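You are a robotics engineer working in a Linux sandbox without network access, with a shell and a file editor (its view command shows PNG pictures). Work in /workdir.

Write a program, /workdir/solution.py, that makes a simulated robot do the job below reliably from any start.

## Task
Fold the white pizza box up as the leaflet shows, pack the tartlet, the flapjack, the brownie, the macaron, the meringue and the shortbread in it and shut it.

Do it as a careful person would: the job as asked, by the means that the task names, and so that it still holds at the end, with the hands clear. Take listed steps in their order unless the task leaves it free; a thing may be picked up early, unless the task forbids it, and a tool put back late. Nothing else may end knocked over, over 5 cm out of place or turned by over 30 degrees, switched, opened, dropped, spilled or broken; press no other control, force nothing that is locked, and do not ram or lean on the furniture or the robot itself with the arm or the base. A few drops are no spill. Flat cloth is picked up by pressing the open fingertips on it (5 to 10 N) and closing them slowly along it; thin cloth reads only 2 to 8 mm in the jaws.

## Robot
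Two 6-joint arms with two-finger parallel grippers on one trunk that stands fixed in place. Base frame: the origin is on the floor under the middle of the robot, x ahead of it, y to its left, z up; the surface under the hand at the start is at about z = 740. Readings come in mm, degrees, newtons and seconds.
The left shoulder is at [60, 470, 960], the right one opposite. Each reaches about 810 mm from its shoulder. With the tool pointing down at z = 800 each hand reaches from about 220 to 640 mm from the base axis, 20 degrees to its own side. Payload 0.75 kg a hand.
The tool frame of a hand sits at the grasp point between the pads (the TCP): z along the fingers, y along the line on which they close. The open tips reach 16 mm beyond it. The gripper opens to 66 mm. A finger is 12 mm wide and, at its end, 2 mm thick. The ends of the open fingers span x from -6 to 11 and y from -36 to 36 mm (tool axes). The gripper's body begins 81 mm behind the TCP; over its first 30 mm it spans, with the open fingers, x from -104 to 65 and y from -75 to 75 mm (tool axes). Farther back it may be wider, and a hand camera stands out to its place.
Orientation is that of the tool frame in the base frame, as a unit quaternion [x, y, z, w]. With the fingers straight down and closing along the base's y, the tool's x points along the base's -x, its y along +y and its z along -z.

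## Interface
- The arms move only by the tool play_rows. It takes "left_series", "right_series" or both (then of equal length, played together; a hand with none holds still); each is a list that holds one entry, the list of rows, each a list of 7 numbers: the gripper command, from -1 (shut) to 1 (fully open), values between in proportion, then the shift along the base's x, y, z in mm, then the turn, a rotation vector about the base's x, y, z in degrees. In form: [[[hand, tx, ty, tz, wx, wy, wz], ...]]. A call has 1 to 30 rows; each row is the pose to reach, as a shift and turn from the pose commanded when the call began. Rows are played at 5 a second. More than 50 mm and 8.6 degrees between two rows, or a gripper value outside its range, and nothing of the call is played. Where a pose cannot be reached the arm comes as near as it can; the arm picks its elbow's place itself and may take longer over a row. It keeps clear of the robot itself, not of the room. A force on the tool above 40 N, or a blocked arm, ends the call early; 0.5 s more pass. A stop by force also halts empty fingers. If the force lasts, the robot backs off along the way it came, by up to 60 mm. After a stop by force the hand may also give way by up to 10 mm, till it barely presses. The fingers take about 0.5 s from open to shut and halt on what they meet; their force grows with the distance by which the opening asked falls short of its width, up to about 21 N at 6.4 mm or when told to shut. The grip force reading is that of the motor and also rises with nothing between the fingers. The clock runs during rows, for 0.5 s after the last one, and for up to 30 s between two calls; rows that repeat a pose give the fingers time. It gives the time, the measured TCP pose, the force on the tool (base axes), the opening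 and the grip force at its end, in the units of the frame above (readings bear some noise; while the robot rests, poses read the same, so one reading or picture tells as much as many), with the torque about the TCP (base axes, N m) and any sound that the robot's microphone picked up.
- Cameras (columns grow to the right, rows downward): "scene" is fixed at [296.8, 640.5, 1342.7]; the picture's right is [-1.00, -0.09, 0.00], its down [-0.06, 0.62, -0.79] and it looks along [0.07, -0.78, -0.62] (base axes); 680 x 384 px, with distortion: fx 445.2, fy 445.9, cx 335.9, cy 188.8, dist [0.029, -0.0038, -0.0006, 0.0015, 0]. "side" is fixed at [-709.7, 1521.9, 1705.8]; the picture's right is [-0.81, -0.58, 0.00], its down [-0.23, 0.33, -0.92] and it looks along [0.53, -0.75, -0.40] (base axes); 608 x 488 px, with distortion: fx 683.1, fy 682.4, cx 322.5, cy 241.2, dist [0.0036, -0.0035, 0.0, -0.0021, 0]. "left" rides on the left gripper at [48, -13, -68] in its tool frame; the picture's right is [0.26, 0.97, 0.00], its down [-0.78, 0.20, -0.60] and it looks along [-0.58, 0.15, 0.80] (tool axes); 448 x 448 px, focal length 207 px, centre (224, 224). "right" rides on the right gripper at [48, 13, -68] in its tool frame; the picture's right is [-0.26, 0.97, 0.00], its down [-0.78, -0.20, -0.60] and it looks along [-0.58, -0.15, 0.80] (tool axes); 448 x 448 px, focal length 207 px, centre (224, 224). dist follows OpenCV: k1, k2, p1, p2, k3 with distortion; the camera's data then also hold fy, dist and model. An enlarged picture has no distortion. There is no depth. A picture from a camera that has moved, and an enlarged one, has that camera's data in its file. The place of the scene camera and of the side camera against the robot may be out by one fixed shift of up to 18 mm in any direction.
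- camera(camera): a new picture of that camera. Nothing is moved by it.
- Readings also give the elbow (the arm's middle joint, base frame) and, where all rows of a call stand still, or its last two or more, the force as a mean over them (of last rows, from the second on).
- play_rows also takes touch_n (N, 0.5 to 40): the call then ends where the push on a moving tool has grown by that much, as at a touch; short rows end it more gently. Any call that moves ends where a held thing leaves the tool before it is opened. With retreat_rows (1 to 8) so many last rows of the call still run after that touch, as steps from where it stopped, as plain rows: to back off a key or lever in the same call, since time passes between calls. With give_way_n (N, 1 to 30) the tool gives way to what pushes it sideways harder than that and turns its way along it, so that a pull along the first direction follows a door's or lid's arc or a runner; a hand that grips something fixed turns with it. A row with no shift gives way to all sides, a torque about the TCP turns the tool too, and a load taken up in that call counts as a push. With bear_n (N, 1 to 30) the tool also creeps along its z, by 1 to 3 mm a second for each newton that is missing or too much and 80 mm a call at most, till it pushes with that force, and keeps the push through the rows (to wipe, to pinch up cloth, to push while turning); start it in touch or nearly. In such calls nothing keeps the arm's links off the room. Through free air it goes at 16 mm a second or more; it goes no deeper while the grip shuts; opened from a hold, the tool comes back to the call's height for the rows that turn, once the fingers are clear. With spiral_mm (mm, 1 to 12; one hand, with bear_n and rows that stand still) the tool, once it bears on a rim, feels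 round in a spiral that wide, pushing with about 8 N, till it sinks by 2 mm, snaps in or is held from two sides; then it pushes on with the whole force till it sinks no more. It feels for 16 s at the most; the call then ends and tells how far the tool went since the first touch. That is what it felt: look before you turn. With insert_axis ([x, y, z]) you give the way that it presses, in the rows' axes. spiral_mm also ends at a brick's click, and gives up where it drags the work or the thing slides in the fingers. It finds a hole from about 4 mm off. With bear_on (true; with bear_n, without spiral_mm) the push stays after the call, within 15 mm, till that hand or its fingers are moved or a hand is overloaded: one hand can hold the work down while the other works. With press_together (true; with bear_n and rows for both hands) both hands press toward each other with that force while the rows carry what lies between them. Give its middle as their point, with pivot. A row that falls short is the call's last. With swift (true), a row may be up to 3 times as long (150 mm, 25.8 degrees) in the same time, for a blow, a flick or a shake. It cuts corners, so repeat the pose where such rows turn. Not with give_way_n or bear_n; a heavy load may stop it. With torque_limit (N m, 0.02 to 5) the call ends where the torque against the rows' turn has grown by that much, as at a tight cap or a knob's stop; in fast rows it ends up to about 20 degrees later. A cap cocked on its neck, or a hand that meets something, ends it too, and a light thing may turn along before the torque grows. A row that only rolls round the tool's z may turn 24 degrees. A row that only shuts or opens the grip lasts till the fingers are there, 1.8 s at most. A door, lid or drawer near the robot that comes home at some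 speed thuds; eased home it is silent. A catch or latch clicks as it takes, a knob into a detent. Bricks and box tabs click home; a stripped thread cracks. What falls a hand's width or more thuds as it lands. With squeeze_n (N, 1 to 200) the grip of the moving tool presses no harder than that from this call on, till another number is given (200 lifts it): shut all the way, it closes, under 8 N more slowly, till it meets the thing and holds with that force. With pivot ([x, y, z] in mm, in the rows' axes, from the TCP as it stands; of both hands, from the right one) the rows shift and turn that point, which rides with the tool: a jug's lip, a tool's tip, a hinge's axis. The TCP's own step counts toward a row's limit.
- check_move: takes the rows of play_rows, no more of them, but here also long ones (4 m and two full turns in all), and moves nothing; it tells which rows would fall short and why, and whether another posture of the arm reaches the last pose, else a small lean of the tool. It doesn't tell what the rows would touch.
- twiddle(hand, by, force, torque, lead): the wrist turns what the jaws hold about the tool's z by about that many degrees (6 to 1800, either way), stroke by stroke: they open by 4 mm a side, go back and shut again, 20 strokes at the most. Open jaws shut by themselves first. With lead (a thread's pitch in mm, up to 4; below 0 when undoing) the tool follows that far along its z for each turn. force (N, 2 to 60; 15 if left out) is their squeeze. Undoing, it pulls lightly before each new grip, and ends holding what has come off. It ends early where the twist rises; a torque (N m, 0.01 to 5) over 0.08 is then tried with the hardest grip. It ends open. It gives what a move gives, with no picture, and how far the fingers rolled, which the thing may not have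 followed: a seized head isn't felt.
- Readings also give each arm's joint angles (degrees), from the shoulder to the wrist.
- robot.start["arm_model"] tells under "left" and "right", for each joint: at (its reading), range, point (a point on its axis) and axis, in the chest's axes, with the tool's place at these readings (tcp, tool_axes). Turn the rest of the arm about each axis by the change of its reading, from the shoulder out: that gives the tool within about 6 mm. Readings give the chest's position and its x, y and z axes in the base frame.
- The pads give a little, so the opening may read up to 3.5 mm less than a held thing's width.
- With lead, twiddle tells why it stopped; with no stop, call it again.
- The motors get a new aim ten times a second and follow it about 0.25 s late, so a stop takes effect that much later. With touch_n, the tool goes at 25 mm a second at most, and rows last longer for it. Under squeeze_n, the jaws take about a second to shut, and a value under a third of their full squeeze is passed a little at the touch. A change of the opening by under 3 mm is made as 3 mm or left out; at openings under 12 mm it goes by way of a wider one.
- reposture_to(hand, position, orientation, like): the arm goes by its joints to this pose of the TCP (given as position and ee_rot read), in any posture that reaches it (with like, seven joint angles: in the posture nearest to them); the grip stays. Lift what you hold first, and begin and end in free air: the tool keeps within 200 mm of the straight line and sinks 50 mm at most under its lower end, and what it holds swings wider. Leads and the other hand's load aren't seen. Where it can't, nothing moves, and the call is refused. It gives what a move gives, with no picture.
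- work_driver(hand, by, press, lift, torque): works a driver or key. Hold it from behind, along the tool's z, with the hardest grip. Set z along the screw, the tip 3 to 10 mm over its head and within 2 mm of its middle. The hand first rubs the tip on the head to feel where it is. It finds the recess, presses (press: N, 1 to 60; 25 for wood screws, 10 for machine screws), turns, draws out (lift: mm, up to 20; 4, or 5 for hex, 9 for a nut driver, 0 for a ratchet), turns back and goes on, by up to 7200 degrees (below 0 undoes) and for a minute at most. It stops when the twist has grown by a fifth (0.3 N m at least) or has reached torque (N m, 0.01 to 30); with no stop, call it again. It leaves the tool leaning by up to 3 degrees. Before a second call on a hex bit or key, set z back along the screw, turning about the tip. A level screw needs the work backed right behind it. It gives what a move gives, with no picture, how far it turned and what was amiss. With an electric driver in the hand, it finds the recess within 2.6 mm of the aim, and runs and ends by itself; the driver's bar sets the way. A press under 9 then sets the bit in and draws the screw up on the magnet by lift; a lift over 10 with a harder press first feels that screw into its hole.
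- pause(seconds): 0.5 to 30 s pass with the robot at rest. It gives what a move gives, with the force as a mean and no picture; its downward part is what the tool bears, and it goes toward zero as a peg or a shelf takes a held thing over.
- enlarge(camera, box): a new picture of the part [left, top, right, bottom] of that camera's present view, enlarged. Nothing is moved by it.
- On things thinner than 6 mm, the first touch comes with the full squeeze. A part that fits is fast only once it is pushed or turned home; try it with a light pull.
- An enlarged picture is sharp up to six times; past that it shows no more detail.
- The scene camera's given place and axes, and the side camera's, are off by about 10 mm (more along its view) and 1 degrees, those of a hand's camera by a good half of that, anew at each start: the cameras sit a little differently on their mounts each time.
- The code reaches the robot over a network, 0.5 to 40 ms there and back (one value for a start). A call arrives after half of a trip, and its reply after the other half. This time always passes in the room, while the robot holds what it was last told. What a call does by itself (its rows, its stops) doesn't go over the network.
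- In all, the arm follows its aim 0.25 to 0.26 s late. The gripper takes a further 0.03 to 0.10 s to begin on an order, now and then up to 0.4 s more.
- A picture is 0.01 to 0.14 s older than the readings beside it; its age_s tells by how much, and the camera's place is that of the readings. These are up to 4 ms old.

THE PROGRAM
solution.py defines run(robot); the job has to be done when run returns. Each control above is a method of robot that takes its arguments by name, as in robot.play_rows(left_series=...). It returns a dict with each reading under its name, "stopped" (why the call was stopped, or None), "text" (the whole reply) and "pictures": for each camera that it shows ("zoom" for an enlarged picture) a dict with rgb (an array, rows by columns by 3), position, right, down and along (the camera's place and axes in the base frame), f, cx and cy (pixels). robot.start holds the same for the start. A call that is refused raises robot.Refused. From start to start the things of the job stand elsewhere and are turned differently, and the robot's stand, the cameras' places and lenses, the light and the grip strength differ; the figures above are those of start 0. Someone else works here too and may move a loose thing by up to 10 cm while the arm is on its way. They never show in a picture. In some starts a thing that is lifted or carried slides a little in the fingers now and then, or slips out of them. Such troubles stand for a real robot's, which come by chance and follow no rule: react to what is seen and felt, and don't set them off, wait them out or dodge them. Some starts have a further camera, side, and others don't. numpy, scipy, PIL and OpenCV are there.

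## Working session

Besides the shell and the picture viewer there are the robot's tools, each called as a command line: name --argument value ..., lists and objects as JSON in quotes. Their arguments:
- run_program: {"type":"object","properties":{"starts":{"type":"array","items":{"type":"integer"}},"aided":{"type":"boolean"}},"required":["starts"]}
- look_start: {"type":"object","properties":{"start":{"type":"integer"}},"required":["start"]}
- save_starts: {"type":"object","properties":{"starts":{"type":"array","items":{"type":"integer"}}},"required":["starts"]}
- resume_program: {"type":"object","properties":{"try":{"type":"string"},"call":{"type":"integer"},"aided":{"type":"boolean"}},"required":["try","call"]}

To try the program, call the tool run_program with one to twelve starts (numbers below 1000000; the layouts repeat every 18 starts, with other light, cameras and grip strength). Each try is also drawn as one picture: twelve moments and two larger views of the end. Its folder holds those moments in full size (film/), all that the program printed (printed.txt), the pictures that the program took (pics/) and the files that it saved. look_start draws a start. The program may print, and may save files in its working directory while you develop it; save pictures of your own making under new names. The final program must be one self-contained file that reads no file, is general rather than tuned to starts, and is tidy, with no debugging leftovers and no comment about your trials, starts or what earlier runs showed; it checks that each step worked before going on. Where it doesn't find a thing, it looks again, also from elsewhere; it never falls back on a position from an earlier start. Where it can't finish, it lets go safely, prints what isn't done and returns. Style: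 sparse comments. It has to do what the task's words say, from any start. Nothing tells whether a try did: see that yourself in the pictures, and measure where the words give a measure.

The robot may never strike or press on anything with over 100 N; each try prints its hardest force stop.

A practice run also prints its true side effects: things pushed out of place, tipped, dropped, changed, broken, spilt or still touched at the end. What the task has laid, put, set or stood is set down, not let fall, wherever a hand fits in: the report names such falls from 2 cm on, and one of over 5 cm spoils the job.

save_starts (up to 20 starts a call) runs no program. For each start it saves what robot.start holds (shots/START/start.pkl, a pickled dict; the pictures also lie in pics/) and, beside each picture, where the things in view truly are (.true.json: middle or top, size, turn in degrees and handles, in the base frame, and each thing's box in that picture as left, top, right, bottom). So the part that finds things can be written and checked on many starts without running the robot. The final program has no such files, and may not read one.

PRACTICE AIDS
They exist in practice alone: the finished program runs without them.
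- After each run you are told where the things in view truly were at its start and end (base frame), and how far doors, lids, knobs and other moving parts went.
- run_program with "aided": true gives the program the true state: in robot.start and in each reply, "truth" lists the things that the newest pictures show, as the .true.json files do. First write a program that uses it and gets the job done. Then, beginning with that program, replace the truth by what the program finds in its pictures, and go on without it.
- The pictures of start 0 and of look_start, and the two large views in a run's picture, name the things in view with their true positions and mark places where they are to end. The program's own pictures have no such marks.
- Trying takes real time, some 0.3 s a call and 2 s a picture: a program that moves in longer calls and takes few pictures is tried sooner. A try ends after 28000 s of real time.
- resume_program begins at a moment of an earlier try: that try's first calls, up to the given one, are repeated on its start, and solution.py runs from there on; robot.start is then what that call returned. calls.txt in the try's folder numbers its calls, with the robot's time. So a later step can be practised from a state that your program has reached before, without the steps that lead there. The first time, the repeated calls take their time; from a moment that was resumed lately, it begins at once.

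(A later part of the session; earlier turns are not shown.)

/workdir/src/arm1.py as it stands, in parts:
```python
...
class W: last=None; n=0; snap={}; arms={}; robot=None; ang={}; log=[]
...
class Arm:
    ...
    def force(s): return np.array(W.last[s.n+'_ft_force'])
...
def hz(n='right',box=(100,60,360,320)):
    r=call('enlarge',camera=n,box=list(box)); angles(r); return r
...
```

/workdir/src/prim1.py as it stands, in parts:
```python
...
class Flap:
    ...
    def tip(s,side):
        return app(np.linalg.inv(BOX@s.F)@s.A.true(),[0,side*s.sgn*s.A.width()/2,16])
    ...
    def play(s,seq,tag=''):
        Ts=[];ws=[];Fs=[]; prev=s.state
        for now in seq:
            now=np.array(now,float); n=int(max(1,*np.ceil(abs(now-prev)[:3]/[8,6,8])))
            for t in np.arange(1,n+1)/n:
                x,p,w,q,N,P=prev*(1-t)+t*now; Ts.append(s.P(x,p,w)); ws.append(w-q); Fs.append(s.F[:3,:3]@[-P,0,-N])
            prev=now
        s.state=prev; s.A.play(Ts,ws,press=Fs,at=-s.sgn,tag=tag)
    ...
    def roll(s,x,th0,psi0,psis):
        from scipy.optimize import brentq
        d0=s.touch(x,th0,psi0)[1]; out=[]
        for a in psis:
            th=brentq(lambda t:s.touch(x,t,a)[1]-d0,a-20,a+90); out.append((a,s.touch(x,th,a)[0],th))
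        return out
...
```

```bash
cd /workdir; ls; ls src runs; cat mk0.sh; cat src/geo0.py; cat src/kin0.py
```

```text
Z.pkl
an1.py
an2.py
an3.py
an4.py
an5.py
an6.py
an7.py
an8.py
an9.py
fit5.pkl
lay.py
lp.py
mk0.sh
mont.py
pics
rect.py
runs
shots
solution.py
src
start0
tools_truth.py
truepose.npy
v
runs:
002_start0
003_start0
004_start5
005_start0
006_start0
007_start0
008_start0
009_start0
010_start0
011_start0
012_start0
013_start0
014_start0
015_start0
016_start0
017_start0
018_start0
019_start0
020_start0
021_start0
022_start0
023_start0
024_start0
025_start0
025_start18
025_start36
025_start54
026_start0
026_start20
027_start0
028_start0
029_start0

src:
arm0.py
arm1.py
exp0.py
geo0.py
kin0.py
prim0.py
prim1.py
start0.py
cat src/geo0.py src/kin0.py src/start0.py src/arm1.py src/prim1.py - > solution.py
python3 - "$@" >> solution.py <<'P'
import sys,glob,pickle
if len(sys.argv)>2:
    s=pickle.load(open(glob.glob(f'runs/{int(sys.argv[1]):03d}*')[0]+'/log.pkl','rb'))[0]; print('RESUME=',(int(sys.argv[2]),s[int(sys.argv[2])]))
else: print('RESUME=None')
P
import numpy as np, cv2
from scipy.spatial.transform import Rotation as Rot
def rv(v): return Rot.from_rotvec(v,degrees=True).as_matrix()
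def tf(R=None,p=(0,0,0)):
    T=np.eye(4); T[:3,3]=p
    if R is not None: T[:3,:3]=R
    return T
def about(pt,ax,deg):
    R=rv(np.asarray(ax,float)*deg); return tf(R,pt-R@np.asarray(pt,float))
def app(T,P): return np.asarray(P)@T[:3,:3].T+T[:3,3]
def camT(p): return tf(np.array([p['right'],p['down'],p['along']]).T,p['position'])
def project(p,T,P):
    c=(P-T[:3,3])@T[:3,:3]; z=np.maximum(c[...,2],1e-3); x=c[...,0]/z;y=c[...,1]/z
    if 'dist' in p:
        k1,k2,p1,p2,k3=p['dist']; r=np.minimum(x*x+y*y,3); s=1+k1*r+k2*r*r+k3*r**3
        x,y=x*s+2*p1*x*y+p2*(r+2*x*x),y*s+p1*(r+2*y*y)+2*p2*x*y
    return np.stack([p['f']*x+p['cx']-.5,p.get('fy',p['f'])*y+p['cy']-.5],-1)
half=[(0,-205.4),(40,-205.4),(41,-208.4),(70.5,-208.4),(71.5,-205.4),(95.5,-205.4),(99,-161.4),(99,-154.6),(102.6,-154.6),(102.6,-106.6),(104.5,-103.2),(104.6,-161.7),(137.5,-161.7),(147.3,-142),(147.3,-103.2),(149.6,-103.2),(149.6,103.2),(147.8,103.2),(147.8,138.5),(137.8,157.8),(105,157.8),(104.8,103.2),(101.6,106.4),(101.6,154.6),(98.2,154.6),(98.3,160.4),(106.1,162.4),(115,169.2),(127.1,185.5),(137.4,204),(137.4,335),(98.4,350),(98,357.4),(92.2,357.4),(80.8,397),(0,397)]
OUT=np.array(half+[(-x,y) for x,y in half[-2:0:-1]])
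SLOTS=[np.array([(37.8,-101.4),(37.8,-97.1),(74,-97.1),(74,-101.4)])+[dx,0] for dx in (0,-111.8)]
def samples(step=5):
    P=[];N=[]
    for poly in [OUT]+SLOTS:
        for a,b in zip(poly,np.roll(poly,-1,0)):
            L=np.linalg.norm(b-a)
            if L<8: continue
            n=max(1,int(L/step)); d=(b-a)/L
            for t in (np.arange(n)+.5)/n:
                q=a+(b-a)*t
                if 100<abs(q[0])<106 and abs(d[1])>.9 and 103<abs(q[1])<162: continue
                P.append([*q,2.8]); N.append([d[1],-d[0],0])
    return np.array(P),np.array(N)
SP,SN=samples()
FING=np.array([(5.1,0,16),(-5.1,0,16),(5.1,2.2,16),(-5.1,2.2,16),(15.5,6,-38),(17,20,-38),(26,8,-50),(26,22,-50),(-29,8,-54),(-29,22,-54),(-22,8,-72),(15,8,-72),(-22,22,-72),(15,22,-72)])
def finger_mask(p,mount,w,grow=6):
    m=np.zeros(p['rgb'].shape[:2],np.uint8)
    for s in (1,-1):
        for part in (FING[:6],FING[[0,1,2,3,4,5,8,9]],FING[4:]):
            F=(part+[0,w/2,0])*[1,s,1]
            uv=np.clip(project(p,mount,F),-3000,3000).astype(np.int32); cv2.fillConvexPoly(m,cv2.convexHull(uv),1)
    return cv2.dilate(m,np.ones((2*grow+1,)*2,np.uint8))>0
def sample(img,uv): return cv2.remap(img,uv[...,0].astype(np.float32),uv[...,1].astype(np.float32),cv2.INTER_LINEAR,borderMode=cv2.BORDER_REPLICATE)
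def fit_flat(p,T0,B,mask,ranges=(30,30,20,12,8,5,3,3),P=None,N=None,prior=(15,5),sign=1):
    g=cv2.GaussianBlur(np.log(p['rgb'].astype(np.float32).mean(2)+10),(0,0),.8); H,W=g.shape
    P=app(B,SP if P is None else P); N=(SN if N is None else N)@B[:3,:3].T
    x=np.zeros(6); cam=lambda x:tf(rv(x[3:])@T0[:3,:3],T0[:3,3]+x[:3])
    D=np.cross(N,B[:3,2])
    for r in ranges:
        T=cam(x); uv=project(p,T,P); t=project(p,T,P+D)-uv; n=np.stack([t[:,1],-t[:,0]],1); n/=np.linalg.norm(n,axis=1)[:,None]+1e-9
        n*=np.sign(((project(p,T,P+N)-uv)*n).sum(1))[:,None]
        ok=(uv>3).all(1)&(uv[:,0]<W-4)&(uv[:,1]<H-4)&((P-T[:3,3])@T[:3,2]>10)
        ok[ok]&=~mask[uv[ok,1].astype(int),uv[ok,0].astype(int)]
        k=np.arange(-r-1,r+1.1,.5); U=uv[ok,None]+k[None,:,None]*n[ok,None]
        pr=sample(g,U); gr=sign*(pr[:,:-2]-pr[:,2:])*(sample(mask.astype(np.float32),U)[:,1:-1]<.5); k=k[1:-1]
        i=np.clip((np.minimum(gr,.25)*np.exp(-.5*(k/r)**2)+.05*gr).argmax(1),1,len(k)-2); j=np.arange(len(i))
        for _ in range(3): i=np.clip(i+(gr[j,i+1]>gr[j,i])-(gr[j,i-1]>gr[j,i]),1,len(k)-2)
        a,b,c=gr[j,i-1],gr[j,i],gr[j,i+1]; d=k[i]+.25*np.clip((a-c)/np.minimum(a-2*b+c,-1e-6),-1,1)
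        good=b>.06; Pk=P[ok][good]; nk=n[ok][good]; tgt=((uv[ok]*n[ok]).sum(1)+d)[good]
        f=lambda x:(project(p,cam(x),Pk)*nk).sum(1)-tgt
        pw=np.repeat(1/np.array(prior),3)
        for it in range(4):
            e=f(x); J=np.stack([(f(x+h*.01)-e)/.01 for h in np.eye(6)],1); sc=max(r/(2+it),.6); w=1/(1+(e/sc)**2)**2/sc**2/3
            A=J.T@(J*w[:,None])+np.diag(pw**2); x=x-np.linalg.solve(A,J.T@(w*e)+pw**2*x)
    e=f(x)
    return cam(x),dict(n=int(ok.sum()),inl=int((abs(e)<1).sum()),rms=float(np.sqrt(np.mean(e[abs(e)<1]**2))),cov=np.linalg.inv(A),uv=project(p,cam(x),P[ok]),x=x)
JI=[0,1,3,4,5,6]
class Kin:
    def __init__(s,start,n):
        m=start['arm_model'][n]; s.at=np.array(m['at'])[JI]; s.pt=np.array(m['point'])[JI]+[0,0,960]
        s.ax=np.array(m['axis'])[JI]; s.ax/=np.linalg.norm(s.ax,axis=1)[:,None]; s.lim=np.array(m['range'])[JI]
        U,_,V=np.linalg.svd(np.array(m['tool_axes']).T); s.T0=tf(U@V,np.array(m['tcp'])+[0,0,960])
    def chain(s,q):
        T=np.eye(4); pts=[];axs=[]
        for i in range(6):
            pts.append(app(T,s.pt[i])); axs.append(T[:3,:3]@s.ax[i]); T=T@about(s.pt[i],s.ax[i],q[i]-s.at[i])
        return T@s.T0,np.array(pts),np.array(axs)
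    def fk(s,q): return s.chain(q)[0]
    def jac(s,q):
        T,p,a=s.chain(q); return T,np.vstack([np.cross(a,T[:3,3]-p).T*np.pi/180,a.T])
    def grav(s,q):
        T,p,a=s.chain(q)
        ms=[(1,.79,.3*p[1]+.7*p[2]),(2,.32,.65*p[2]+.35*p[4]),(3,.41,.17*p[2]+.83*p[4]),(4,.12,app(T,[0,0,-160])),(5,.62,app(T,[-25,0,-100]))]
        return np.array([sum(m*np.cross(c-p[i],[0,0,-9.81e-3])@a[i] for j,m,c in ms if j>=i) for i in range(6)])
    def ik(s,T,q):
        q=np.array(q,float)
        for _ in range(40):
            C,J=s.jac(q); e=np.r_[T[:3,3]-C[:3,3],Rot.from_matrix(T[:3,:3]@C[:3,:3].T).as_rotvec(degrees=True)]
            if abs(e).max()<.02: break
            W=np.array([1,1,1,3,3,3.]); A=J*W[:,None]; d=np.linalg.solve(A.T@A+.02*np.eye(6),A.T@(e*W))
            q=np.clip(q+d*min(1,20/abs(d).max()),s.lim[:,0],s.lim[:,1])
        return q,abs(e).max()
```

```bash
cd /workdir; cat src/arm1.py; cat src/prim1.py; cat src/start0.py
```

```text
import pickle,time,os
np.set_printoptions(suppress=True,linewidth=200,precision=1)
CAL={'right':([0.97,-0.22,0.44,-3.85,-2.78,1.53],[-7.1,5.5,-1.5,-.3,-.3,.1]),'left':([0.2,1.43,-0.27,-0.16,-2.14,2.67],[-6.1,-.6,1.2,-.2,-1,0])}
def rvec(R): return Rot.from_matrix(R).as_rotvec(degrees=True)
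def down(yaw=0,tilt=(0,0,0)): return rv(tilt)@rv([0,0,yaw])@np.diag([-1.,1,-1])
def lerp(A,B,t): return tf(rv(t*rvec(B[:3,:3]@A[:3,:3].T))@A[:3,:3],A[:3,3]+t*(B[:3,3]-A[:3,3]))
def gap(A,B): return np.linalg.norm(A[:3,3]-B[:3,3]),np.linalg.norm(rvec(A[:3,:3]@B[:3,:3].T))
class W: last=None; n=0; snap={}; arms={}; robot=None; ang={}; log=[]
BOX=tf(rv([0,0,-174.6]),[452.2,-228.2,740])
def call(name,**kw):
    W.n+=1; r=getattr(W.robot,name)(**kw)
    if 'right_position' in r: W.last=r
    return r
def snap(): W.snap[W.n]=pickle.dumps((BOX,W.ang,{n:{k:v for k,v in a.__dict__.items() if k!='K'} for n,a in W.arms.items()},{k:v for k,v in W.last.items() if k not in('pictures','truth')}))
KP=np.array([1.5,4.8,4.0,1.0,1.9,.3]); SAG=np.array([0,-.14,-.16,-.7,-.4,0]); BAND=np.array([.26,.17,.2,.22,.18,.33]); BANDG=np.array([0,.078,.11,0,0,0])
class Arm:
    def __init__(s,n,st=None):
        s.n=n; s.K=Kin(START0,n); W.arms[n]=s
        if st: s.__dict__.update(st); return
        s.off=np.array(CAL[n][0]); b=CAL[n][1]; s.B=tf(None,b[:3]+s.K.pt[1])@tf(rv(b[3:]))@tf(None,-s.K.pt[1])
        s.w=W.last[n+'_width']; s.trim=np.zeros((2,6)); s.z=np.zeros(6); s.sync()
    def sync(s):
        s.cmd=tf(None,[0,0,6])@s.read()
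        call('reposture_to',hand=s.n,position=s.cmd[:3,3].tolist(),orientation=Rot.from_matrix(s.cmd[:3,:3]).as_quat().tolist(),like=W.last[s.n+'_joint angles'])
        s.qp=s.q(); s.qc=s.K.ik(s.cmd,s.qp)[0]; s.goal=s.true(); s.loaded=False; s.synced=True
    def read(s): return tf(Rot.from_quat(W.last[s.n+'_ee_rot']).as_matrix(),W.last[s.n+'_position'])
    def q(s):
        q=np.array(W.last[s.n+'_joint angles'])[JI]; T,J=s.K.jac(q); A=s.read(); w=np.array([1,1,1,.8,.8,.8])
        e=np.r_[A[:3,3]-T[:3,3],rvec(A[:3,:3]@T[:3,:3].T)]; J=J*w[:,None]
        return q+np.linalg.solve(J.T@J+np.eye(6),J.T@(e*w))
    def true(s): return s.B@s.K.fk(s.q()+s.off)
    def width(s): return W.last[s.n+'_width']
    def force(s): return np.array(W.last[s.n+'_ft_force'])
    def solve(s,T,q):
        q,e=s.K.ik(np.linalg.inv(s.B)@T,q+s.off)
        if e>1: print('UNREACHABLE',s.n,round(e,1))
        return q-s.off
    def offset(s,q,z,tau=0):
        g=s.K.grav(q); return SAG*g+(BAND+BANDG*abs(g-tau))*z+tau/KP
    def play(s,Ts,ws=None,tag='',press=0,at=0,**kw):
        Fs=np.array(press,float); Fs=np.array([0,0,-Fs]) if Fs.ndim==0 else Fs
        Fs=np.broadcast_to(Fs,(len(Ts),3))@BOX[:3,:3].T; loaded=bool(Fs.any())
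        q0=s.q(); q=s.qp if loaded and s.loaded else q0; prev=s.cmd; rows=[]; run=np.zeros(6)
        for i,T in enumerate(Ts):
            qn=s.solve(T,q); d=qn-q; q=qn; w0=s.w; run=np.where(run*d<0,0,run)+d
            if ws is not None: s.w=float(np.clip(ws[i],0,66))
            s.z=np.sign(d)+(s.z-np.sign(d))*np.exp(-abs(d)/(.25 if loaded else .06))
            J=s.K.jac(q)[1]; tau=J[:3].T@Fs[i]*.0573+J[3:].T@np.cross(T[:3,:3]@[0,at*s.w/2,16],Fs[i])/1000
            s.qc=q+s.offset(q,s.z,tau)+s.trim[0]*(1-s.z)/2+s.trim[1]*(1+s.z)/2; C=s.K.fk(s.qc)
            n=int(max(1,*np.ceil(np.array(gap(prev,C))/[48,8.3])))
            rows+=[(lerp(prev,C,k/n),w0+(s.w-w0)*k/n) for k in range(1,n+1)]; prev=C
        s.qp=q; s.goal=Ts[-1]; s.loaded=loaded
        while rows:
            now,rows=rows[:30],rows[30:]
            call('play_rows',**{s.n+'_series':[[[w/33-1,*map(float,C[:3,3]-s.cmd[:3,3]),*map(float,rvec(C[:3,:3]@s.cmd[:3,:3].T))] for C,w in now]]},**kw); s.cmd=now[-1][0]
            if W.last['stopped']: break
        q=s.q(); s.report(tag)
        if 'measured one' in W.last['text']: s.cmd=s.read(); s.qc=s.qp=q; s.goal=s.true(); s.synced=False
        elif not loaded:
            s.trim*=np.exp(-abs(q-q0)/30)
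            e=np.clip(s.qc-q-s.offset(q,s.z),-1,1)
            for k,sg in enumerate((-1,1)): s.trim[k]+=np.where((s.z*sg>.7)&((run*sg>.08)),.7*(e-s.trim[k]),0)
        snap(); return W.last
    def report(s,tag=''):
        T=s.true(); G=s.goal; tip=[0,0,16]; Rb=BOX[:3,:3].T
        extra=[l for l in W.last['text'].split('\n') if 'sound' in l or 'heard' in l or 'click' in l]
        W.log.append((W.n,s.n,tag,T,G,s.qc,{k:v for k,v in W.last.items() if k not in('pictures','truth')}))
        if tag or extra or W.last['stopped']:
            print(f"#{W.n}",s.n[0],tag,app(np.linalg.inv(BOX),app(T,tip)).round().astype(int),'e',Rb@(app(T,tip)-app(G,tip)),'%.1f'%gap(T,G)[1],'F',(Rb@s.force()).round().astype(int),'w',s.width(),W.last[s.n+'_finger_force'],(W.last['stopped'] or '')[:70],*extra)
    def path(s,T,step=30,astep=7,hold=0):
        A=s.goal; n=int(max(1,*np.ceil(np.array(gap(A,T))/[step,astep])))
        return [lerp(A,T,min(i,n)/n) for i in range(1,n+1+hold)]
    def go(s,T,w=None,step=30,astep=7,hold=0,**kw):
        Ts=s.path(T,step,astep,hold); s.play(Ts,None if w is None else [w]*len(Ts),**kw)
    def fly(s,T,w=None):
        if not s.synced: s.sync()
        q0=s.q(); p=T[:3,3]-s.K.pt[1]; az=np.degrees(np.arctan2(p[1],p[0])); sg=s.K.ax[0,2]
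        yaw=np.degrees(np.arctan2(-T[1,0]-T[0,1],T[1,1]-T[0,0])); q1=s.solve(T,[sg*az,20,80,0,80,np.clip(sg*((az-yaw+180)%360-180),-170,170)])
        A=s.true(); n=int(max(1,abs(q1-q0).max()/7.5,gap(A,T)[0]/35)+1); Ts=[]
        for t in np.arange(1,n+1)/n: C=s.B@s.K.fk(q0+(q1-q0)*t+s.off); C[:3,3]=A[:3,3]+t*(T[:3,3]-A[:3,3]); Ts.append(C)
        s.play(Ts,None if w is None else [w]*n)
    def settle(s,n=2,tol=.8):
        for _ in range(n):
            if np.linalg.norm(app(s.true(),[0,0,16])-app(s.goal,[0,0,16]))<tol and gap(s.true(),s.goal)[1]<.35: break
            s.play([s.goal])
def tipT(P,R,y=0):
    R=BOX[:3,:3]@R; return tf(R,app(BOX,P)-R@[0,y,16])
def zoom(P,half=110,cam='scene'):
    p=START0['pictures'][cam]; P=app(BOX,P); u,v=project(p,camT(p),P); h=half*p['f']/np.linalg.norm(P-p['position']); H,Wd=p['rgb'].shape[:2]; w=h*Wd/H
    r=call('enlarge',camera=cam,box=[int(max(0,u-w)),int(max(0,v-h)),int(min(Wd,u+w)),int(min(H,v+h))]); angles(r); return r
def angles(r):
    if r.get('seen'): return
    r['seen']=1
    T=r.get('truth') or []; A={t['name'][16:]:t['now'] for t in T if 'now' in t}
    print('   ',{k:v for k,v in A.items() if abs(v)>.4 and abs(v-W.ang.get(k,0))>.15 or abs(v-W.ang.get(k,0))>.5},*[('tilt',t['tilt']) for t in T if t['name']=='white pizza box' and t['tilt']]); W.ang.update(A)
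def hz(n='right',box=(100,60,360,320)):
    r=call('enlarge',camera=n,box=list(box)); angles(r); return r
PIV={'':(0,0),'right side':(101.5,0),'left side':(-101.5,0),'front wall':(0,-106.6),'back wall':(0,106.4),'lid':(0,154.6)}
def rebox(r=None):
    r=r or call('camera',camera='side'); angles(r); A=[];B=[];ya=[]
    for t in r.get('truth') or []:
        k=t['name'][16:]
        if t['name'].startswith('white') and k in PIV and (k!='lid' or abs(W.ang.get('back wall',0))<3): A.append(PIV[k]); B.append(t.get('pivot',t['centre'])[:2])
        if t['name']=='white pizza box': ya=t['yaw']
    if not A: print('no box'); return
    A=np.array(A,float);B=np.array(B,float); a=A-A.mean(0); b=B-B.mean(0)
    y=np.degrees(np.arctan2((a[:,0]*b[:,1]-a[:,1]*b[:,0]).sum(),(a*b).sum())) if len(A)>1 else ya
    BOX[:3,:3]=rv([0,0,y]); BOX[:2,3]=B.mean(0)-BOX[:2,:2]@A.mean(0); print('    box',BOX[:2,3],round(y,1),len(A))
def view(P=(0,0,20),half=170,cam='scene'): rebox(zoom(P,half,cam))
def inbox(A): return np.linalg.inv(BOX)@A.true()
def run(robot):
    W.robot=robot; W.last=robot.start
    if RESUME:
        B,W.ang,st,W.last=pickle.loads(RESUME[1]); BOX[:]=B; W.n=RESUME[0]; R=Arm('right',st['right']); L=Arm('left',st['left'])
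    else: R=Arm('right'); L=Arm('left')
    try: main(R,L)
    finally: pickle.dump((W.snap,W.log),open('log.pkl','wb'))
def cs(a): return np.array([np.cos(np.radians(a)),np.sin(np.radians(a))])
def polar(th,r,off=1.4): return np.array([0,1.4])+r*cs(th)+off*cs(th-90)
class Flap:
    def __init__(s,A,name,H,deg,L,sgn=1,lean=0):
        s.A=A; s.name=name; s.F=tf(rv([0,0,deg]),[*H,0]); s.L=L; s.sgn=sgn; s.lean=lean; s.dz=0; s.dpsi=0
    def P(s,x,psi,w,z=2.8):
        lam=s.lean*np.clip(psi/25,0,1); R=s.F[:3,:3]@rv([0,-psi-s.dpsi,0])@rv([lam,0,0])@down(-90*s.sgn)
        return tipT(app(s.F,[x,0,z+s.dz+2.2*max(0,cs(psi)[1])+5.1*abs(cs(lam)[1])*cs(psi)[0]]),R,-s.sgn*w/2)
    def tip(s,side):
        return app(np.linalg.inv(BOX@s.F)@s.A.true(),[0,side*s.sgn*s.A.width()/2,16])
    def look(s,half=60): return zoom(app(s.F,[10,0,20]),half)
    def play(s,seq,tag=''):
        Ts=[];ws=[];Fs=[]; prev=s.state
        for now in seq:
            now=np.array(now,float); n=int(max(1,*np.ceil(abs(now-prev)[:3]/[8,6,8])))
            for t in np.arange(1,n+1)/n:
                x,p,w,q,N,P=prev*(1-t)+t*now; Ts.append(s.P(x,p,w)); ws.append(w-q); Fs.append(s.F[:3,:3]@[-P,0,-N])
            prev=now
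        s.state=prev; s.A.play(Ts,ws,press=Fs,at=-s.sgn,tag=tag)
    def hover(s,x,psi,w,high=None):
        A=s.A
        if high: A.fly(s.P(x,psi,w,high),w=w)
        A.go(s.P(x,psi,w,8),w=w,step=15); A.settle(2,1); s.state=np.array([x,psi,w,0,0,0.])
    def touch(s,x,th,psi):
        e=polar(th,s.L)-[x,2.8]; d=e@cs(psi+90); return e@cs(psi)-.115*max(d,0),d
    def roll(s,x,th0,psi0,psis):
        from scipy.optimize import brentq
        d0=s.touch(x,th0,psi0)[1]; out=[]
        for a in psis:
            th=brentq(lambda t:s.touch(x,t,a)[1]-d0,a-20,a+90); out.append((a,s.touch(x,th,a)[0],th))
        return out
    def bite(s,x=-12,high=70,N=24,P=5):
        w0=s.L-x; w=min(65.5,w0+6); v=-np.degrees(2.8/w)
        s.hover(x,v-2,w,high)
        s.A.go(s.P(x,v-2,w,2.8+w*.035),press=10,at=s.sgn,tag='outer'); h1=s.tip(1)[2]
        s.play([(x,v+2,w,0,12,0)],'inner'); h2=s.tip(-1)[2]
        s.dz=h2-2.8; s.dpsi=np.degrees((h1-s.dz)/w); print('   dz %.1f dpsi %.1f'%(s.dz,s.dpsi))
        v=-np.degrees(2.8/w0); a=v; n=N
        for i in range(5):
            s.play([(x,a,w0+2.5,0,n,0)]); o,k=s.tip(1)[2]-h1,s.tip(-1)[2]-h2; f=s.A.force()[2]; print('   seat %.1f %.1f a %.1f'%(o,k,a),BOX[:3,:3].T@s.A.force(),W.last['right_torque'])
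            if o<.3 and k<.3 and abs(f-N)<3.5: break
            a-=np.degrees((o-k)/w0)+.15*np.sign(o-k)*(max(o,k)>.3); n=np.clip(n+.8*(N-f),N-8,N+10)
        s.play([(x,a,w0,4,n,0)]*2,'close'); print('   outer z',s.tip(1)[2]-h1,s.tip(-1)[2]-h2)
        r=s.roll(x,0,v,[0,4,9,15,21,27,33,39,45])
        s.play([(x,a,w,q,n,p) for (a,w,t),q,p in zip(r,(5,7,9,11,11,10,9,8,7),np.array((.2,.5,.8,1,1,.6,.3,0,0))*P)],'bite'); s.look()
        w=r[-1][1]; s.play([(x,45,w,7,8,0),(x,40,w0+3,0,6,0),(x,20,w0+6,0,6,0),(x,0,w0+6,0,5,0)],'open')
    def again(s,th,x=-6,shut=3,top=48):
        w0,d0=s.touch(x,th,0); w=min(66,w0+14); s.A.go(tf(None,[0,0,5])@s.A.goal); s.hover(x,0,w)
        r=s.roll(x,th+2,0,np.linspace(6,top,8))
        s.play([(x,0,w,0,14,0),(x,0,w0,3,16,0)]+[(x,a,w,7,18,0) for a,w,t in r],'turn')
        if s.A.width()<r[-1][1]-4 and shut: s.play([(x,top,shut,5,14,0)]*2,'shut')
        done=s.A.width()<shut+8; s.look(); w=s.state[2]
        s.play([(x,top,w,0,6,0),(x,top-5,35,0,5,0),(x,20,52,0,5,0),(x,0,60,0,5,0)],'open')
        return done
    def away(s):
        s.A.go(tf(None,[0,0,70])@s.A.goal,step=20)
def lean(n,P,deg):
    u=np.array([60,470 if n=='left' else -470,0])-app(BOX,P); u[2]=0; u/=np.linalg.norm(u)
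    return BOX[:3,:3].T@down(np.degrees(np.arctan2(-u[1],-u[0])),np.cross([0,0,1],u)*deg)
def hold(A,P,deg=25,F=22,R=None):
    R=lean(A.n,P,deg) if R is None else R; P=np.array(P,float)
    A.fly(tipT(P+[0,0,60],R),w=0); A.go(tipT(P+[0,0,10],R),step=15); A.go(tipT(P,R),press=F,hold=1,tag='hold')
def unhold(A,h=60):
    A.go(tf(None,[0,0,8])@A.goal,hold=1); A.go(tf(None,[0,0,h])@A.goal)
def ear(A,sx,sy,R,h=24,end=100):
    P=lambda a,r,z=h:np.array([sx*(108-r*cs(a)[1]),sy*(103.2+r*cs(a)[0]),z])
    A.fly(tipT(P(-36,50,80),R),w=0); A.go(tipT(P(-36,50),R),step=15)
    A.play([tipT(P(a,46),R) for a in np.arange(-30,71,10)],tag='ear'); zoom(P(90,20),80)
    A.play([tipT(P(a,44),R) for a in np.arange(80,161,10)]+[tipT([sx*end,sy*60,h],R)]*2,tag='ear'); zoom(P(90,20),80)
    A.play([tipT(P(a,r,z),R) for a,r,z in ((150,45,h),(130,48,h),(110,50,h+5),(90,52,h+15),(80,54,h+35),(80,54,h+60))])
START0={'arm_model': {'left': {'at': [51.25, 13.56, 0.0, 82.19, 0.04, 85.56, 50.98], 'range': [[-175.0, 175.0], [-104.0, 70.0], [0.0, 0.0], [2.0, 178.0], [-175.0, 175.0], [-105.0, 126.0], [-175.0, 175.0]], 'point': [[60.0, 470.0, -48.1], [60.0, 470.0, 0.0], [60.0, 470.0, 0.0], [140.3, 370.0, 277.7], [264.8, 214.8, 257.6], [327.1, 137.2, 247.6], [325.5, 139.0, 142.9]], 'axis': [[0.0, 0.0, -1.0], [0.7799, 0.6259, 0.0], [0.0, 0.0, 0.0], [0.7799, 0.6259, 0.0], [-0.6227, 0.776, 0.1003], [0.7799, 0.6259, -0.0006], [0.0148, -0.0175, 0.9997]], 'slides': [False, False, False, False, False, False, False], 'tcp': [324.2, 140.7, 47.9], 'tool_axes': [[-0.9999, 0.0039, 0.0141], [0.0041, 0.9998, 0.0174], [-0.014, 0.0175, -0.9997]]}, 'right': {'at': [51.09, 12.06, 0.0, 79.77, 0.04, 89.39, 50.9], 'range': [[-175.0, 175.0], [-104.0, 70.0], [0.0, 0.0], [2.0, 178.0], [-175.0, 175.0], [-105.0, 126.0], [-175.0, 175.0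]], 'point': [[60.0, -470.0, -48.0], [60.0, -470.0, 0.0], [60.0, -470.0, 0.0], [135.9, -375.9, 280.9], [261.5, -220.4, 274.6], [324.3, -142.6, 271.4], [322.8, -144.3, 166.7]], 'axis': [[0.0, 0.0, 1.0], [-0.7781, 0.6281, 0.0], [0.0, 0.0, 0.0], [-0.7781, 0.6281, 0.0], [0.6278, 0.7777, -0.0318], [-0.7781, 0.6281, 0.0007], [-0.0139, -0.016, -0.9998]], 'slides': [False, False, False, False, False, False, False], 'tcp': [321.6, -145.8, 71.7], 'tool_axes': [[-0.9999, -0.0024, 0.0131], [-0.0026, 0.9999, -0.0159], [-0.0131, -0.016, -0.9998]]}}, 'pictures': {'scene': {'position': [296.8, 640.5, 1342.7], 'right': [-0.9956, -0.0941, 0.0], 'down': [-0.0582, 0.6159, -0.7857], 'along': [0.0739, -0.7822, -0.6187], 'f': 445.2, 'cx': 335.9, 'cy': 188.8, 'fy': 445.9, 'dist': [0.029, -0.0038, -0.0006, 0.0015, 0.0], 'model': 'radial', 'age_s': 0.045}, 'side': {'position': [-709.7, 1521.9, 1705.8], 'right': [-0.8145, -0.5802, 0.0], 'down': [-0.2326, 0.3266, -0.9161], 'along': [0.5315, -0.7462, -0.401], 'f': 683.1, 'cx': 322.5, 'cy': 241.2, 'fy': 682.4, 'dist': [0.0036, -0.0035, 0.0, -0.0021, 0.0], 'model': 'radial', 'age_s': 0.04}}}
START0['pictures']['scene']['rgb']=np.zeros((384,680));START0['pictures']['side']['rgb']=np.zeros((488,608))
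```

View /workdir/start0/pics/000_scene.png

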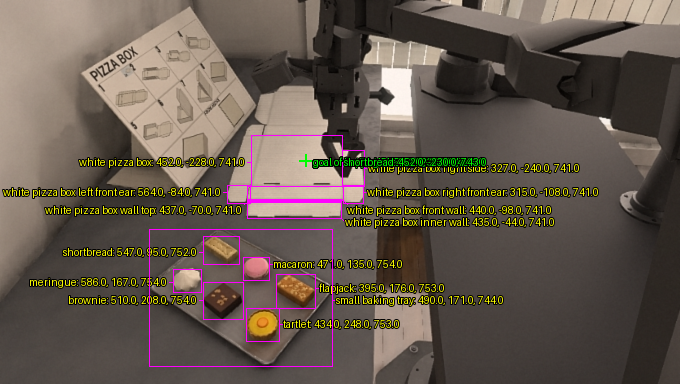

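```bash
cd /workdir; cat runs/029_start0/printed.txt; cat runs/029_start0/calls.txt | cut -c1-160; grep -l squeeze_n runs/*/*.py runs/*/calls.txt 2>/dev/null; grep -l bear_n runs/*/calls.txt; ls runs/029_start0; cat runs/015_start0/printed.txt | cut -c1-200 | head -60
```

```text
    {}
    box [ 452.  -228.1] -174.6 4
#9 r outer [-122    1    4] e [0.4 0.7 1.1] 0.2 F [3 0 9] w 65.9 0.0 
#10 r inner [-122    1    3] e [-0.1  1.2  0.6] 0.4 F [-2 -1 11] w 65.9 0.2 
   dz 0.8 dpsi 0.3
   seat -0.3 -0.2 a -2.7 [ 6.   2.2 22.5] [-0.04, 0.05, -0.11]
#12 r close [-121    1    2] e [-1.3  0.8 -0.1] 0.6 F [-4 -1 19] w 61.8 12.5 
   outer z -0.1437986624993961 -0.1631498279243253
#13 r bite [-108    1   20] e [ 1.1  1.1 -4.2] 1.2 F [-7 -3 11] w 44.2 0.2 
    {}
#15 r open [-121    0    4] e [ 1.9 -0.1 -0.1] 0.4 F [6 3 7] w 65.9 0.0 
    {}
    box [ 443.  -231.1] -173.6 4
1 1.3 s reposture_to
2 2.0 s reposture_to
3 5.4 s play_rows
4 5.4 s enlarge
5 9.6 s play_rows
6 11.1 s play_rows
7 11.9 s play_rows
8 12.6 s play_rows
9 13.3 s play_rows
10 14.2 s play_rows
11 15.4 s play_rows
12 16.9 s play_rows
13 19.3 s play_rows
14 19.3 s enlarge
15 22.1 s play_rows
16 22.1 s enlarge
runs/009_start0/solution.py
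runs/010_start0/solution.py
runs/011_start0/solution.py
runs/012_start0/solution.py
runs/013_start0/solution.py
calls.txt
film
film.png
log.pkl
pics
printed.txt
solution.py
    {'right side': 5.3} ([459.0, -228.0, 741.0], -176.0, 0)
#30 r press [125.4   3.4   1.3] e [ 2.4  3.4 -0.1] F [ 5  1 24] [14 85 -7] w 65.0 0.1 
#31 r close [120.3   3.4   1.6] e [0.8 3.4 0. ] F [ 2  2 23] [ 6 64 -5] w 54.4 7.7 
    {} ([459.0, -228.0, 741.0], -176.0, 0)
#33 r turn [120.5   2.9   6.7] e [2.9 2.9 0.2] F [ 9  4 30] [ 3 88  2] w 50.9 13.6 
    {'right side': 17.7} ([459.0, -228.0, 741.0], -176.0, 0)
#35 r turn [119.9   2.7   9.4] e [3.  2.7 0.2] F [ 9  5 31] [ 1 89  2] w 50.6 13.0 
    {'right side': 24.5} ([459.0, -228.0, 741.0], -176.0, 0)
#37 r turn [118.6   2.4  12. ] e [2.7 2.4 0.2] F [11  5 32] [16 80  1] w 50.2 12.4 
    {'right side': 31.1} ([459.0, -228.0, 741.0], -176.0, 0)
#39 r turn [117.4   2.4  14.4] e [2.8 2.4 0.1] F [11  4 33] [11 74  0] w 49.6 11.3 
    {'right side': 37.4} ([459.0, -227.0, 741.0], -176.0, 0)
#41 r turn [115.8   2.1  16.5] e [ 3.4  2.1 -0.7] F [12  4 32] [18 58  2] w 44.8 8.6 
    {'right side': 41.0, 'front wall': 0.6} ([462.0, -227.0, 741.0], -176.0, 0)
#43 r turn [113.6   2.   19.4] e [ 3.7  2.  -0.3] F [11  5 33] [15 44 17] w 44.5 12.0 
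    {'right side': 48.9} ([462.0, -227.0, 741.0], -176.0, 0)
#45 r open [117.4   0.9  25.7] e [1.9 0.9 0.8] F [ 1 -1 10] [ 1 -2  0] w 63.7 0.0 
    {'right side': 19.5} ([466.0, -227.0, 741.0], -176.0, 0)
    {} ([466.0, -227.0, 741.0], -176.0, 0)
```

```bash
cd /workdir; sed -i 's/def play(s,seq,tag=.*/def play(s,seq,tag="",**kw):/; s/press=Fs,at=-s.sgn,tag=tag)/press=Fs,at=-s.sgn,tag=tag,**kw)/' src/prim1.py
sh mk0.sh 29 11 <<'E'
def main(R,L):
    f=Flap(R,'left side',(-101.5,0),180,48.1,-1); f.dz=.8; f.dpsi=.3; x=-12; w0=60.1; f.state=np.array([x,-2.7,62.6,0,24,0.])
    def st(): print('      out',f.tip(1),'in',f.tip(-1),'tq',W.last['right_torque'])
    n=28
    f.play([(x,-2.7,62.6,0,n,0)],'press'); st()
    f.state[3]=100
    f.play([(x,-2.7,w0,100,n,0)]*6,'close',squeeze_n=9); st()
    for a,w,t in f.roll(x,0,-2.7,[0,3,6,9,12,15,19,24,30,36]):
        f.play([(x,a,w,100,n,0)],'t%d %.1f'%(a,w)); st(); n+=.6*(28-R.force()[2]); hz()
E
```

```text
(no output)
```

resume_program --try "029_start0" --call 11 --aided true

```text
start 0: the program ran to its end; ended at 29 s after 22 calls; force stops 0; side effects: tb box is still touched; picture: runs/030_start0/film.png
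truly, at the start (base frame, mm): white pizza box middle [452.0, -228.0, 741.0], turned -175.0 degrees; tartlet middle [434.0, 248.0, 753.0], turned -114.0 degrees; white pizza box inside top [452.0, -230.0, 743.0], turned -175.0 degrees; flapjack middle [395.0, 176.0, 753.0], turned -30.0 degrees; brownie middle [510.0, 208.0, 754.0], turned -123.0 degrees; macaron middle [471.0, 135.0, 754.0], turned -111.0 degrees; meringue middle [586.0, 167.0, 754.0], turned -25.0 degrees; shortbread middle [547.0, 95.0, 752.0], turned -32.0 degrees; white pizza box right front ear middle [315.0, -108.0, 741.0], turned to -0.0 degrees (shut 90.0, open 0.0); white pizza box right side middle [327.0, -240.0, 741.0], turned to 0.0 degrees (shut 90.0, open 0.0); white pizza box front wall middle [440.0, -98.0, 741.0], turned to -0.0 degrees (shut 90.0, open 0.0); small baking tray middle [490.0, 171.0, 744.0], turned -118.0 degrees; white pizza box wall top middle [437.0, -70.0, 741.0], turned to 0.0 degrees (shut 90.0, open 0.0); white pizza box inner wall middle [435.0, -44.0, 741.0], turned to 0.0 degrees (shut 90.0, open 0.0); white pizza box right back ear middle [339.0, -369.0, 741.0], turned to 0.0 degrees (shut 90.0, open 0.0); white pizza box left front ear middle [564.0, -84.0, 741.0], turned to -0.0 degrees (shut 90.0, open 0.0)
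truly, at the end (base frame, mm): white pizza box middle [454.0, -227.0, 741.0], turned -176.0 degrees; tartlet middle [434.0, 248.0, 753.0], turned -114.0 degrees; white pizza box inside top [454.0, -229.0, 743.0], turned -176.0 degrees; flapjack middle [395.0, 176.0, 753.0], turned -30.0 degrees; brownie middle [510.0, 208.0, 754.0], turned -123.0 degrees; macaron middle [471.0, 135.0, 754.0], turned -111.0 degrees; meringue middle [586.0, 167.0, 754.0], turned -25.0 degrees; shortbread middle [547.0, 95.0, 752.0], turned -32.0 degrees; white pizza box left side middle [578.0, -218.0, 748.0], turned to 16.1 degrees (shut 90.0, open 0.0); white pizza box left back ear middle [588.0, -348.0, 748.0], turned to 0.0 degrees (shut 90.0, open 0.0); white pizza box left front ear middle [568.0, -86.0, 748.0], turned to 0.0 degrees (shut 90.0, open 0.0); white pizza box back wall middle [464.0, -358.0, 742.0], turned to 0.1 degrees (shut 90.0, open 0.0); white pizza box front wall middle [444.0, -97.0, 742.0], turned to 0.1 degrees (shut 90.0, open 0.0); white pizza box wall top middle [442.0, -70.0, 742.0], turned to -0.0 degrees (shut 90.0, open 0.0); white pizza box inner wall middle [440.0, -43.0, 742.0], turned to -0.0 degrees (shut 90.0, open 0.0); white pizza box right side middle [328.0, -237.0, 742.0], turned to 0.1 degrees (shut 90.0, open 0.0)
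truly, parts that move: white pizza box right front ear turns from 90 (shut) to 0 (open) degrees: -0 at the start, -0 to -0 on the way, -0 at the end; white pizza box right side turns from 90 (shut) to 0 (open) degrees: 0 at the start, 0 to 0.1 on the way, 0.1 at the end; white pizza box front wall turns from 90 (shut) to 0 (open) degrees: -0 at the start, -0 to 0.1 on the way, 0.1 at the end; white pizza box wall top turns from 90 (shut) to 0 (open) degrees: 0 at the start, 0 to 0 on the way, -0 at the end; white pizza box inner wall turns from 90 (shut) to 0 (open) degrees: 0 at the start, 0 to 0 on the way, -0 at the end; white pizza box right back ear turns from 90 (shut) to 0 (open) degrees: 0 at the start, 0 to 0 on the way, 0 at the end; white pizza box left front ear turns from 90 (shut) to 0 (open) degrees: -0 at the start, -0 to -0 on the way, 0 at the end; white pizza box back wall turns from 90 (shut) to 0 (open) degrees: -0 at the start, -0 to 0.1 on the way, 0.1 at the end
#12 r press [-121    1    2] e [-0.5  0.9 -0.1] 0.7 F [ 9  3 27] w 63.0 0.1 
      out [51.2 -0.7  0.8] in [-11.7  -1.1   3.5] tq [0.05, -0.26, -0.1]
#13 r close [-121    1    2] e [-1.1  1.1  0.1] 0.5 F [-2  0 21] w 61.8 7.8 
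      out [50.  -0.9  1.2] in [-11.7  -1.2   3.5] tq [-0.09, 0.36, 0.1]
#14 r t0 60.1 [-121    1    4] e [-1.   1.1 -0.1] 0.5 F [-6 -1 19] w 61.8 7.6 
      out [49.9 -1.   3.8] in [-11.9  -1.3   3.6] tq [-0.07, 0.69, 0.23]
    {'left side': 3.3}
#16 r t3 60.0 [-120    2    5] e [-1.   1.5  0. ] 0.4 F [-10  -3  24] w 61.4 7.6 
      out [49.6 -1.3  7.3] in [-11.7  -1.7   3.6] tq [-0.18, 0.81, 0.27]
    {'left side': 7.6}
#18 r t6 59.8 [-120    1    7] e [-0.5  1.4  0.1] 0.4 F [-12  -3  25] w 61.1 7.7 
      out [48.6 -1.3 10.7] in [-12.1  -1.6   3.8] tq [-0.19, 0.88, 0.23]
    {'left side': 11.6}
#20 r t9 59.6 [-120    2    9] e [-0.6  1.5  0.3] 0.4 F [-13  -4  25] w 60.8 7.2 
      out [48.  -1.3 14.1] in [-12.   -1.7   4. ] tq [-0.16, 0.87, 0.21]
    {'left side': 15.5}
#22 r t12 59.4 [-119    2   11] e [-0.5  1.8  0.3] 0.4 F [-14  -5  26] w 60.5 8.0 
      out [47.  -1.7 17.3] in [-12.  -2.   4.] tq [-0.2, 0.83, 0.22]
    {'left side': 19.4}
#24 r t15 59.1 [-118    2   12] e [-0.2  1.9  0.3] 0.5 F [-13  -4  27] w 60.2 8.8 
      out [45.8 -1.7 20.3] in [-12.2  -2.    4.1] tq [-0.18, 0.77, 0.27]
    {'left side': 23.3}
#26 r t19 58.7 [-117    2   14] e [0.3 2.2 0.1] 0.2 F [-15  -5  25] w 59.8 7.2 
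      out [43.7 -2.1 23.9] in [-12.8  -2.3   4.3] tq [-0.17, 0.59, 0.05]
    {'left side': 28.0}
#28 r t24 58.1 [-115    3   16] e [ 0.8  2.6 -0.1] 0.1 F [-17  -5  26] w 58.9 8.2 
      out [40.5 -2.6 28.6] in [-13.2  -2.6   4.2] tq [-0.2, 0.45, 0.18]
    {'left side': 34.4}
#30 r t30 57.3 [-112    3   19] e [2.1 3.1 0.1] 0.5 F [-16  -5  27] w 57.6 8.4 
      out [35.6 -3.4 33.6] in [-14.3  -2.9   4.8] tq [-0.11, 0.36, -0.21]
    {'left side': 41.4}
#32 r t36 56.3 [-90   2   4] e [ 22.3   2.5 -17.7] 3.4 F [ 3 -1 23] w 0.0 9.2 
      out [-11.6  -2.5   3.9] in [-11.6  -2.5   3.9] tq [-0.05, -0.1, -0.03]
    {'left side': 16.1}
```

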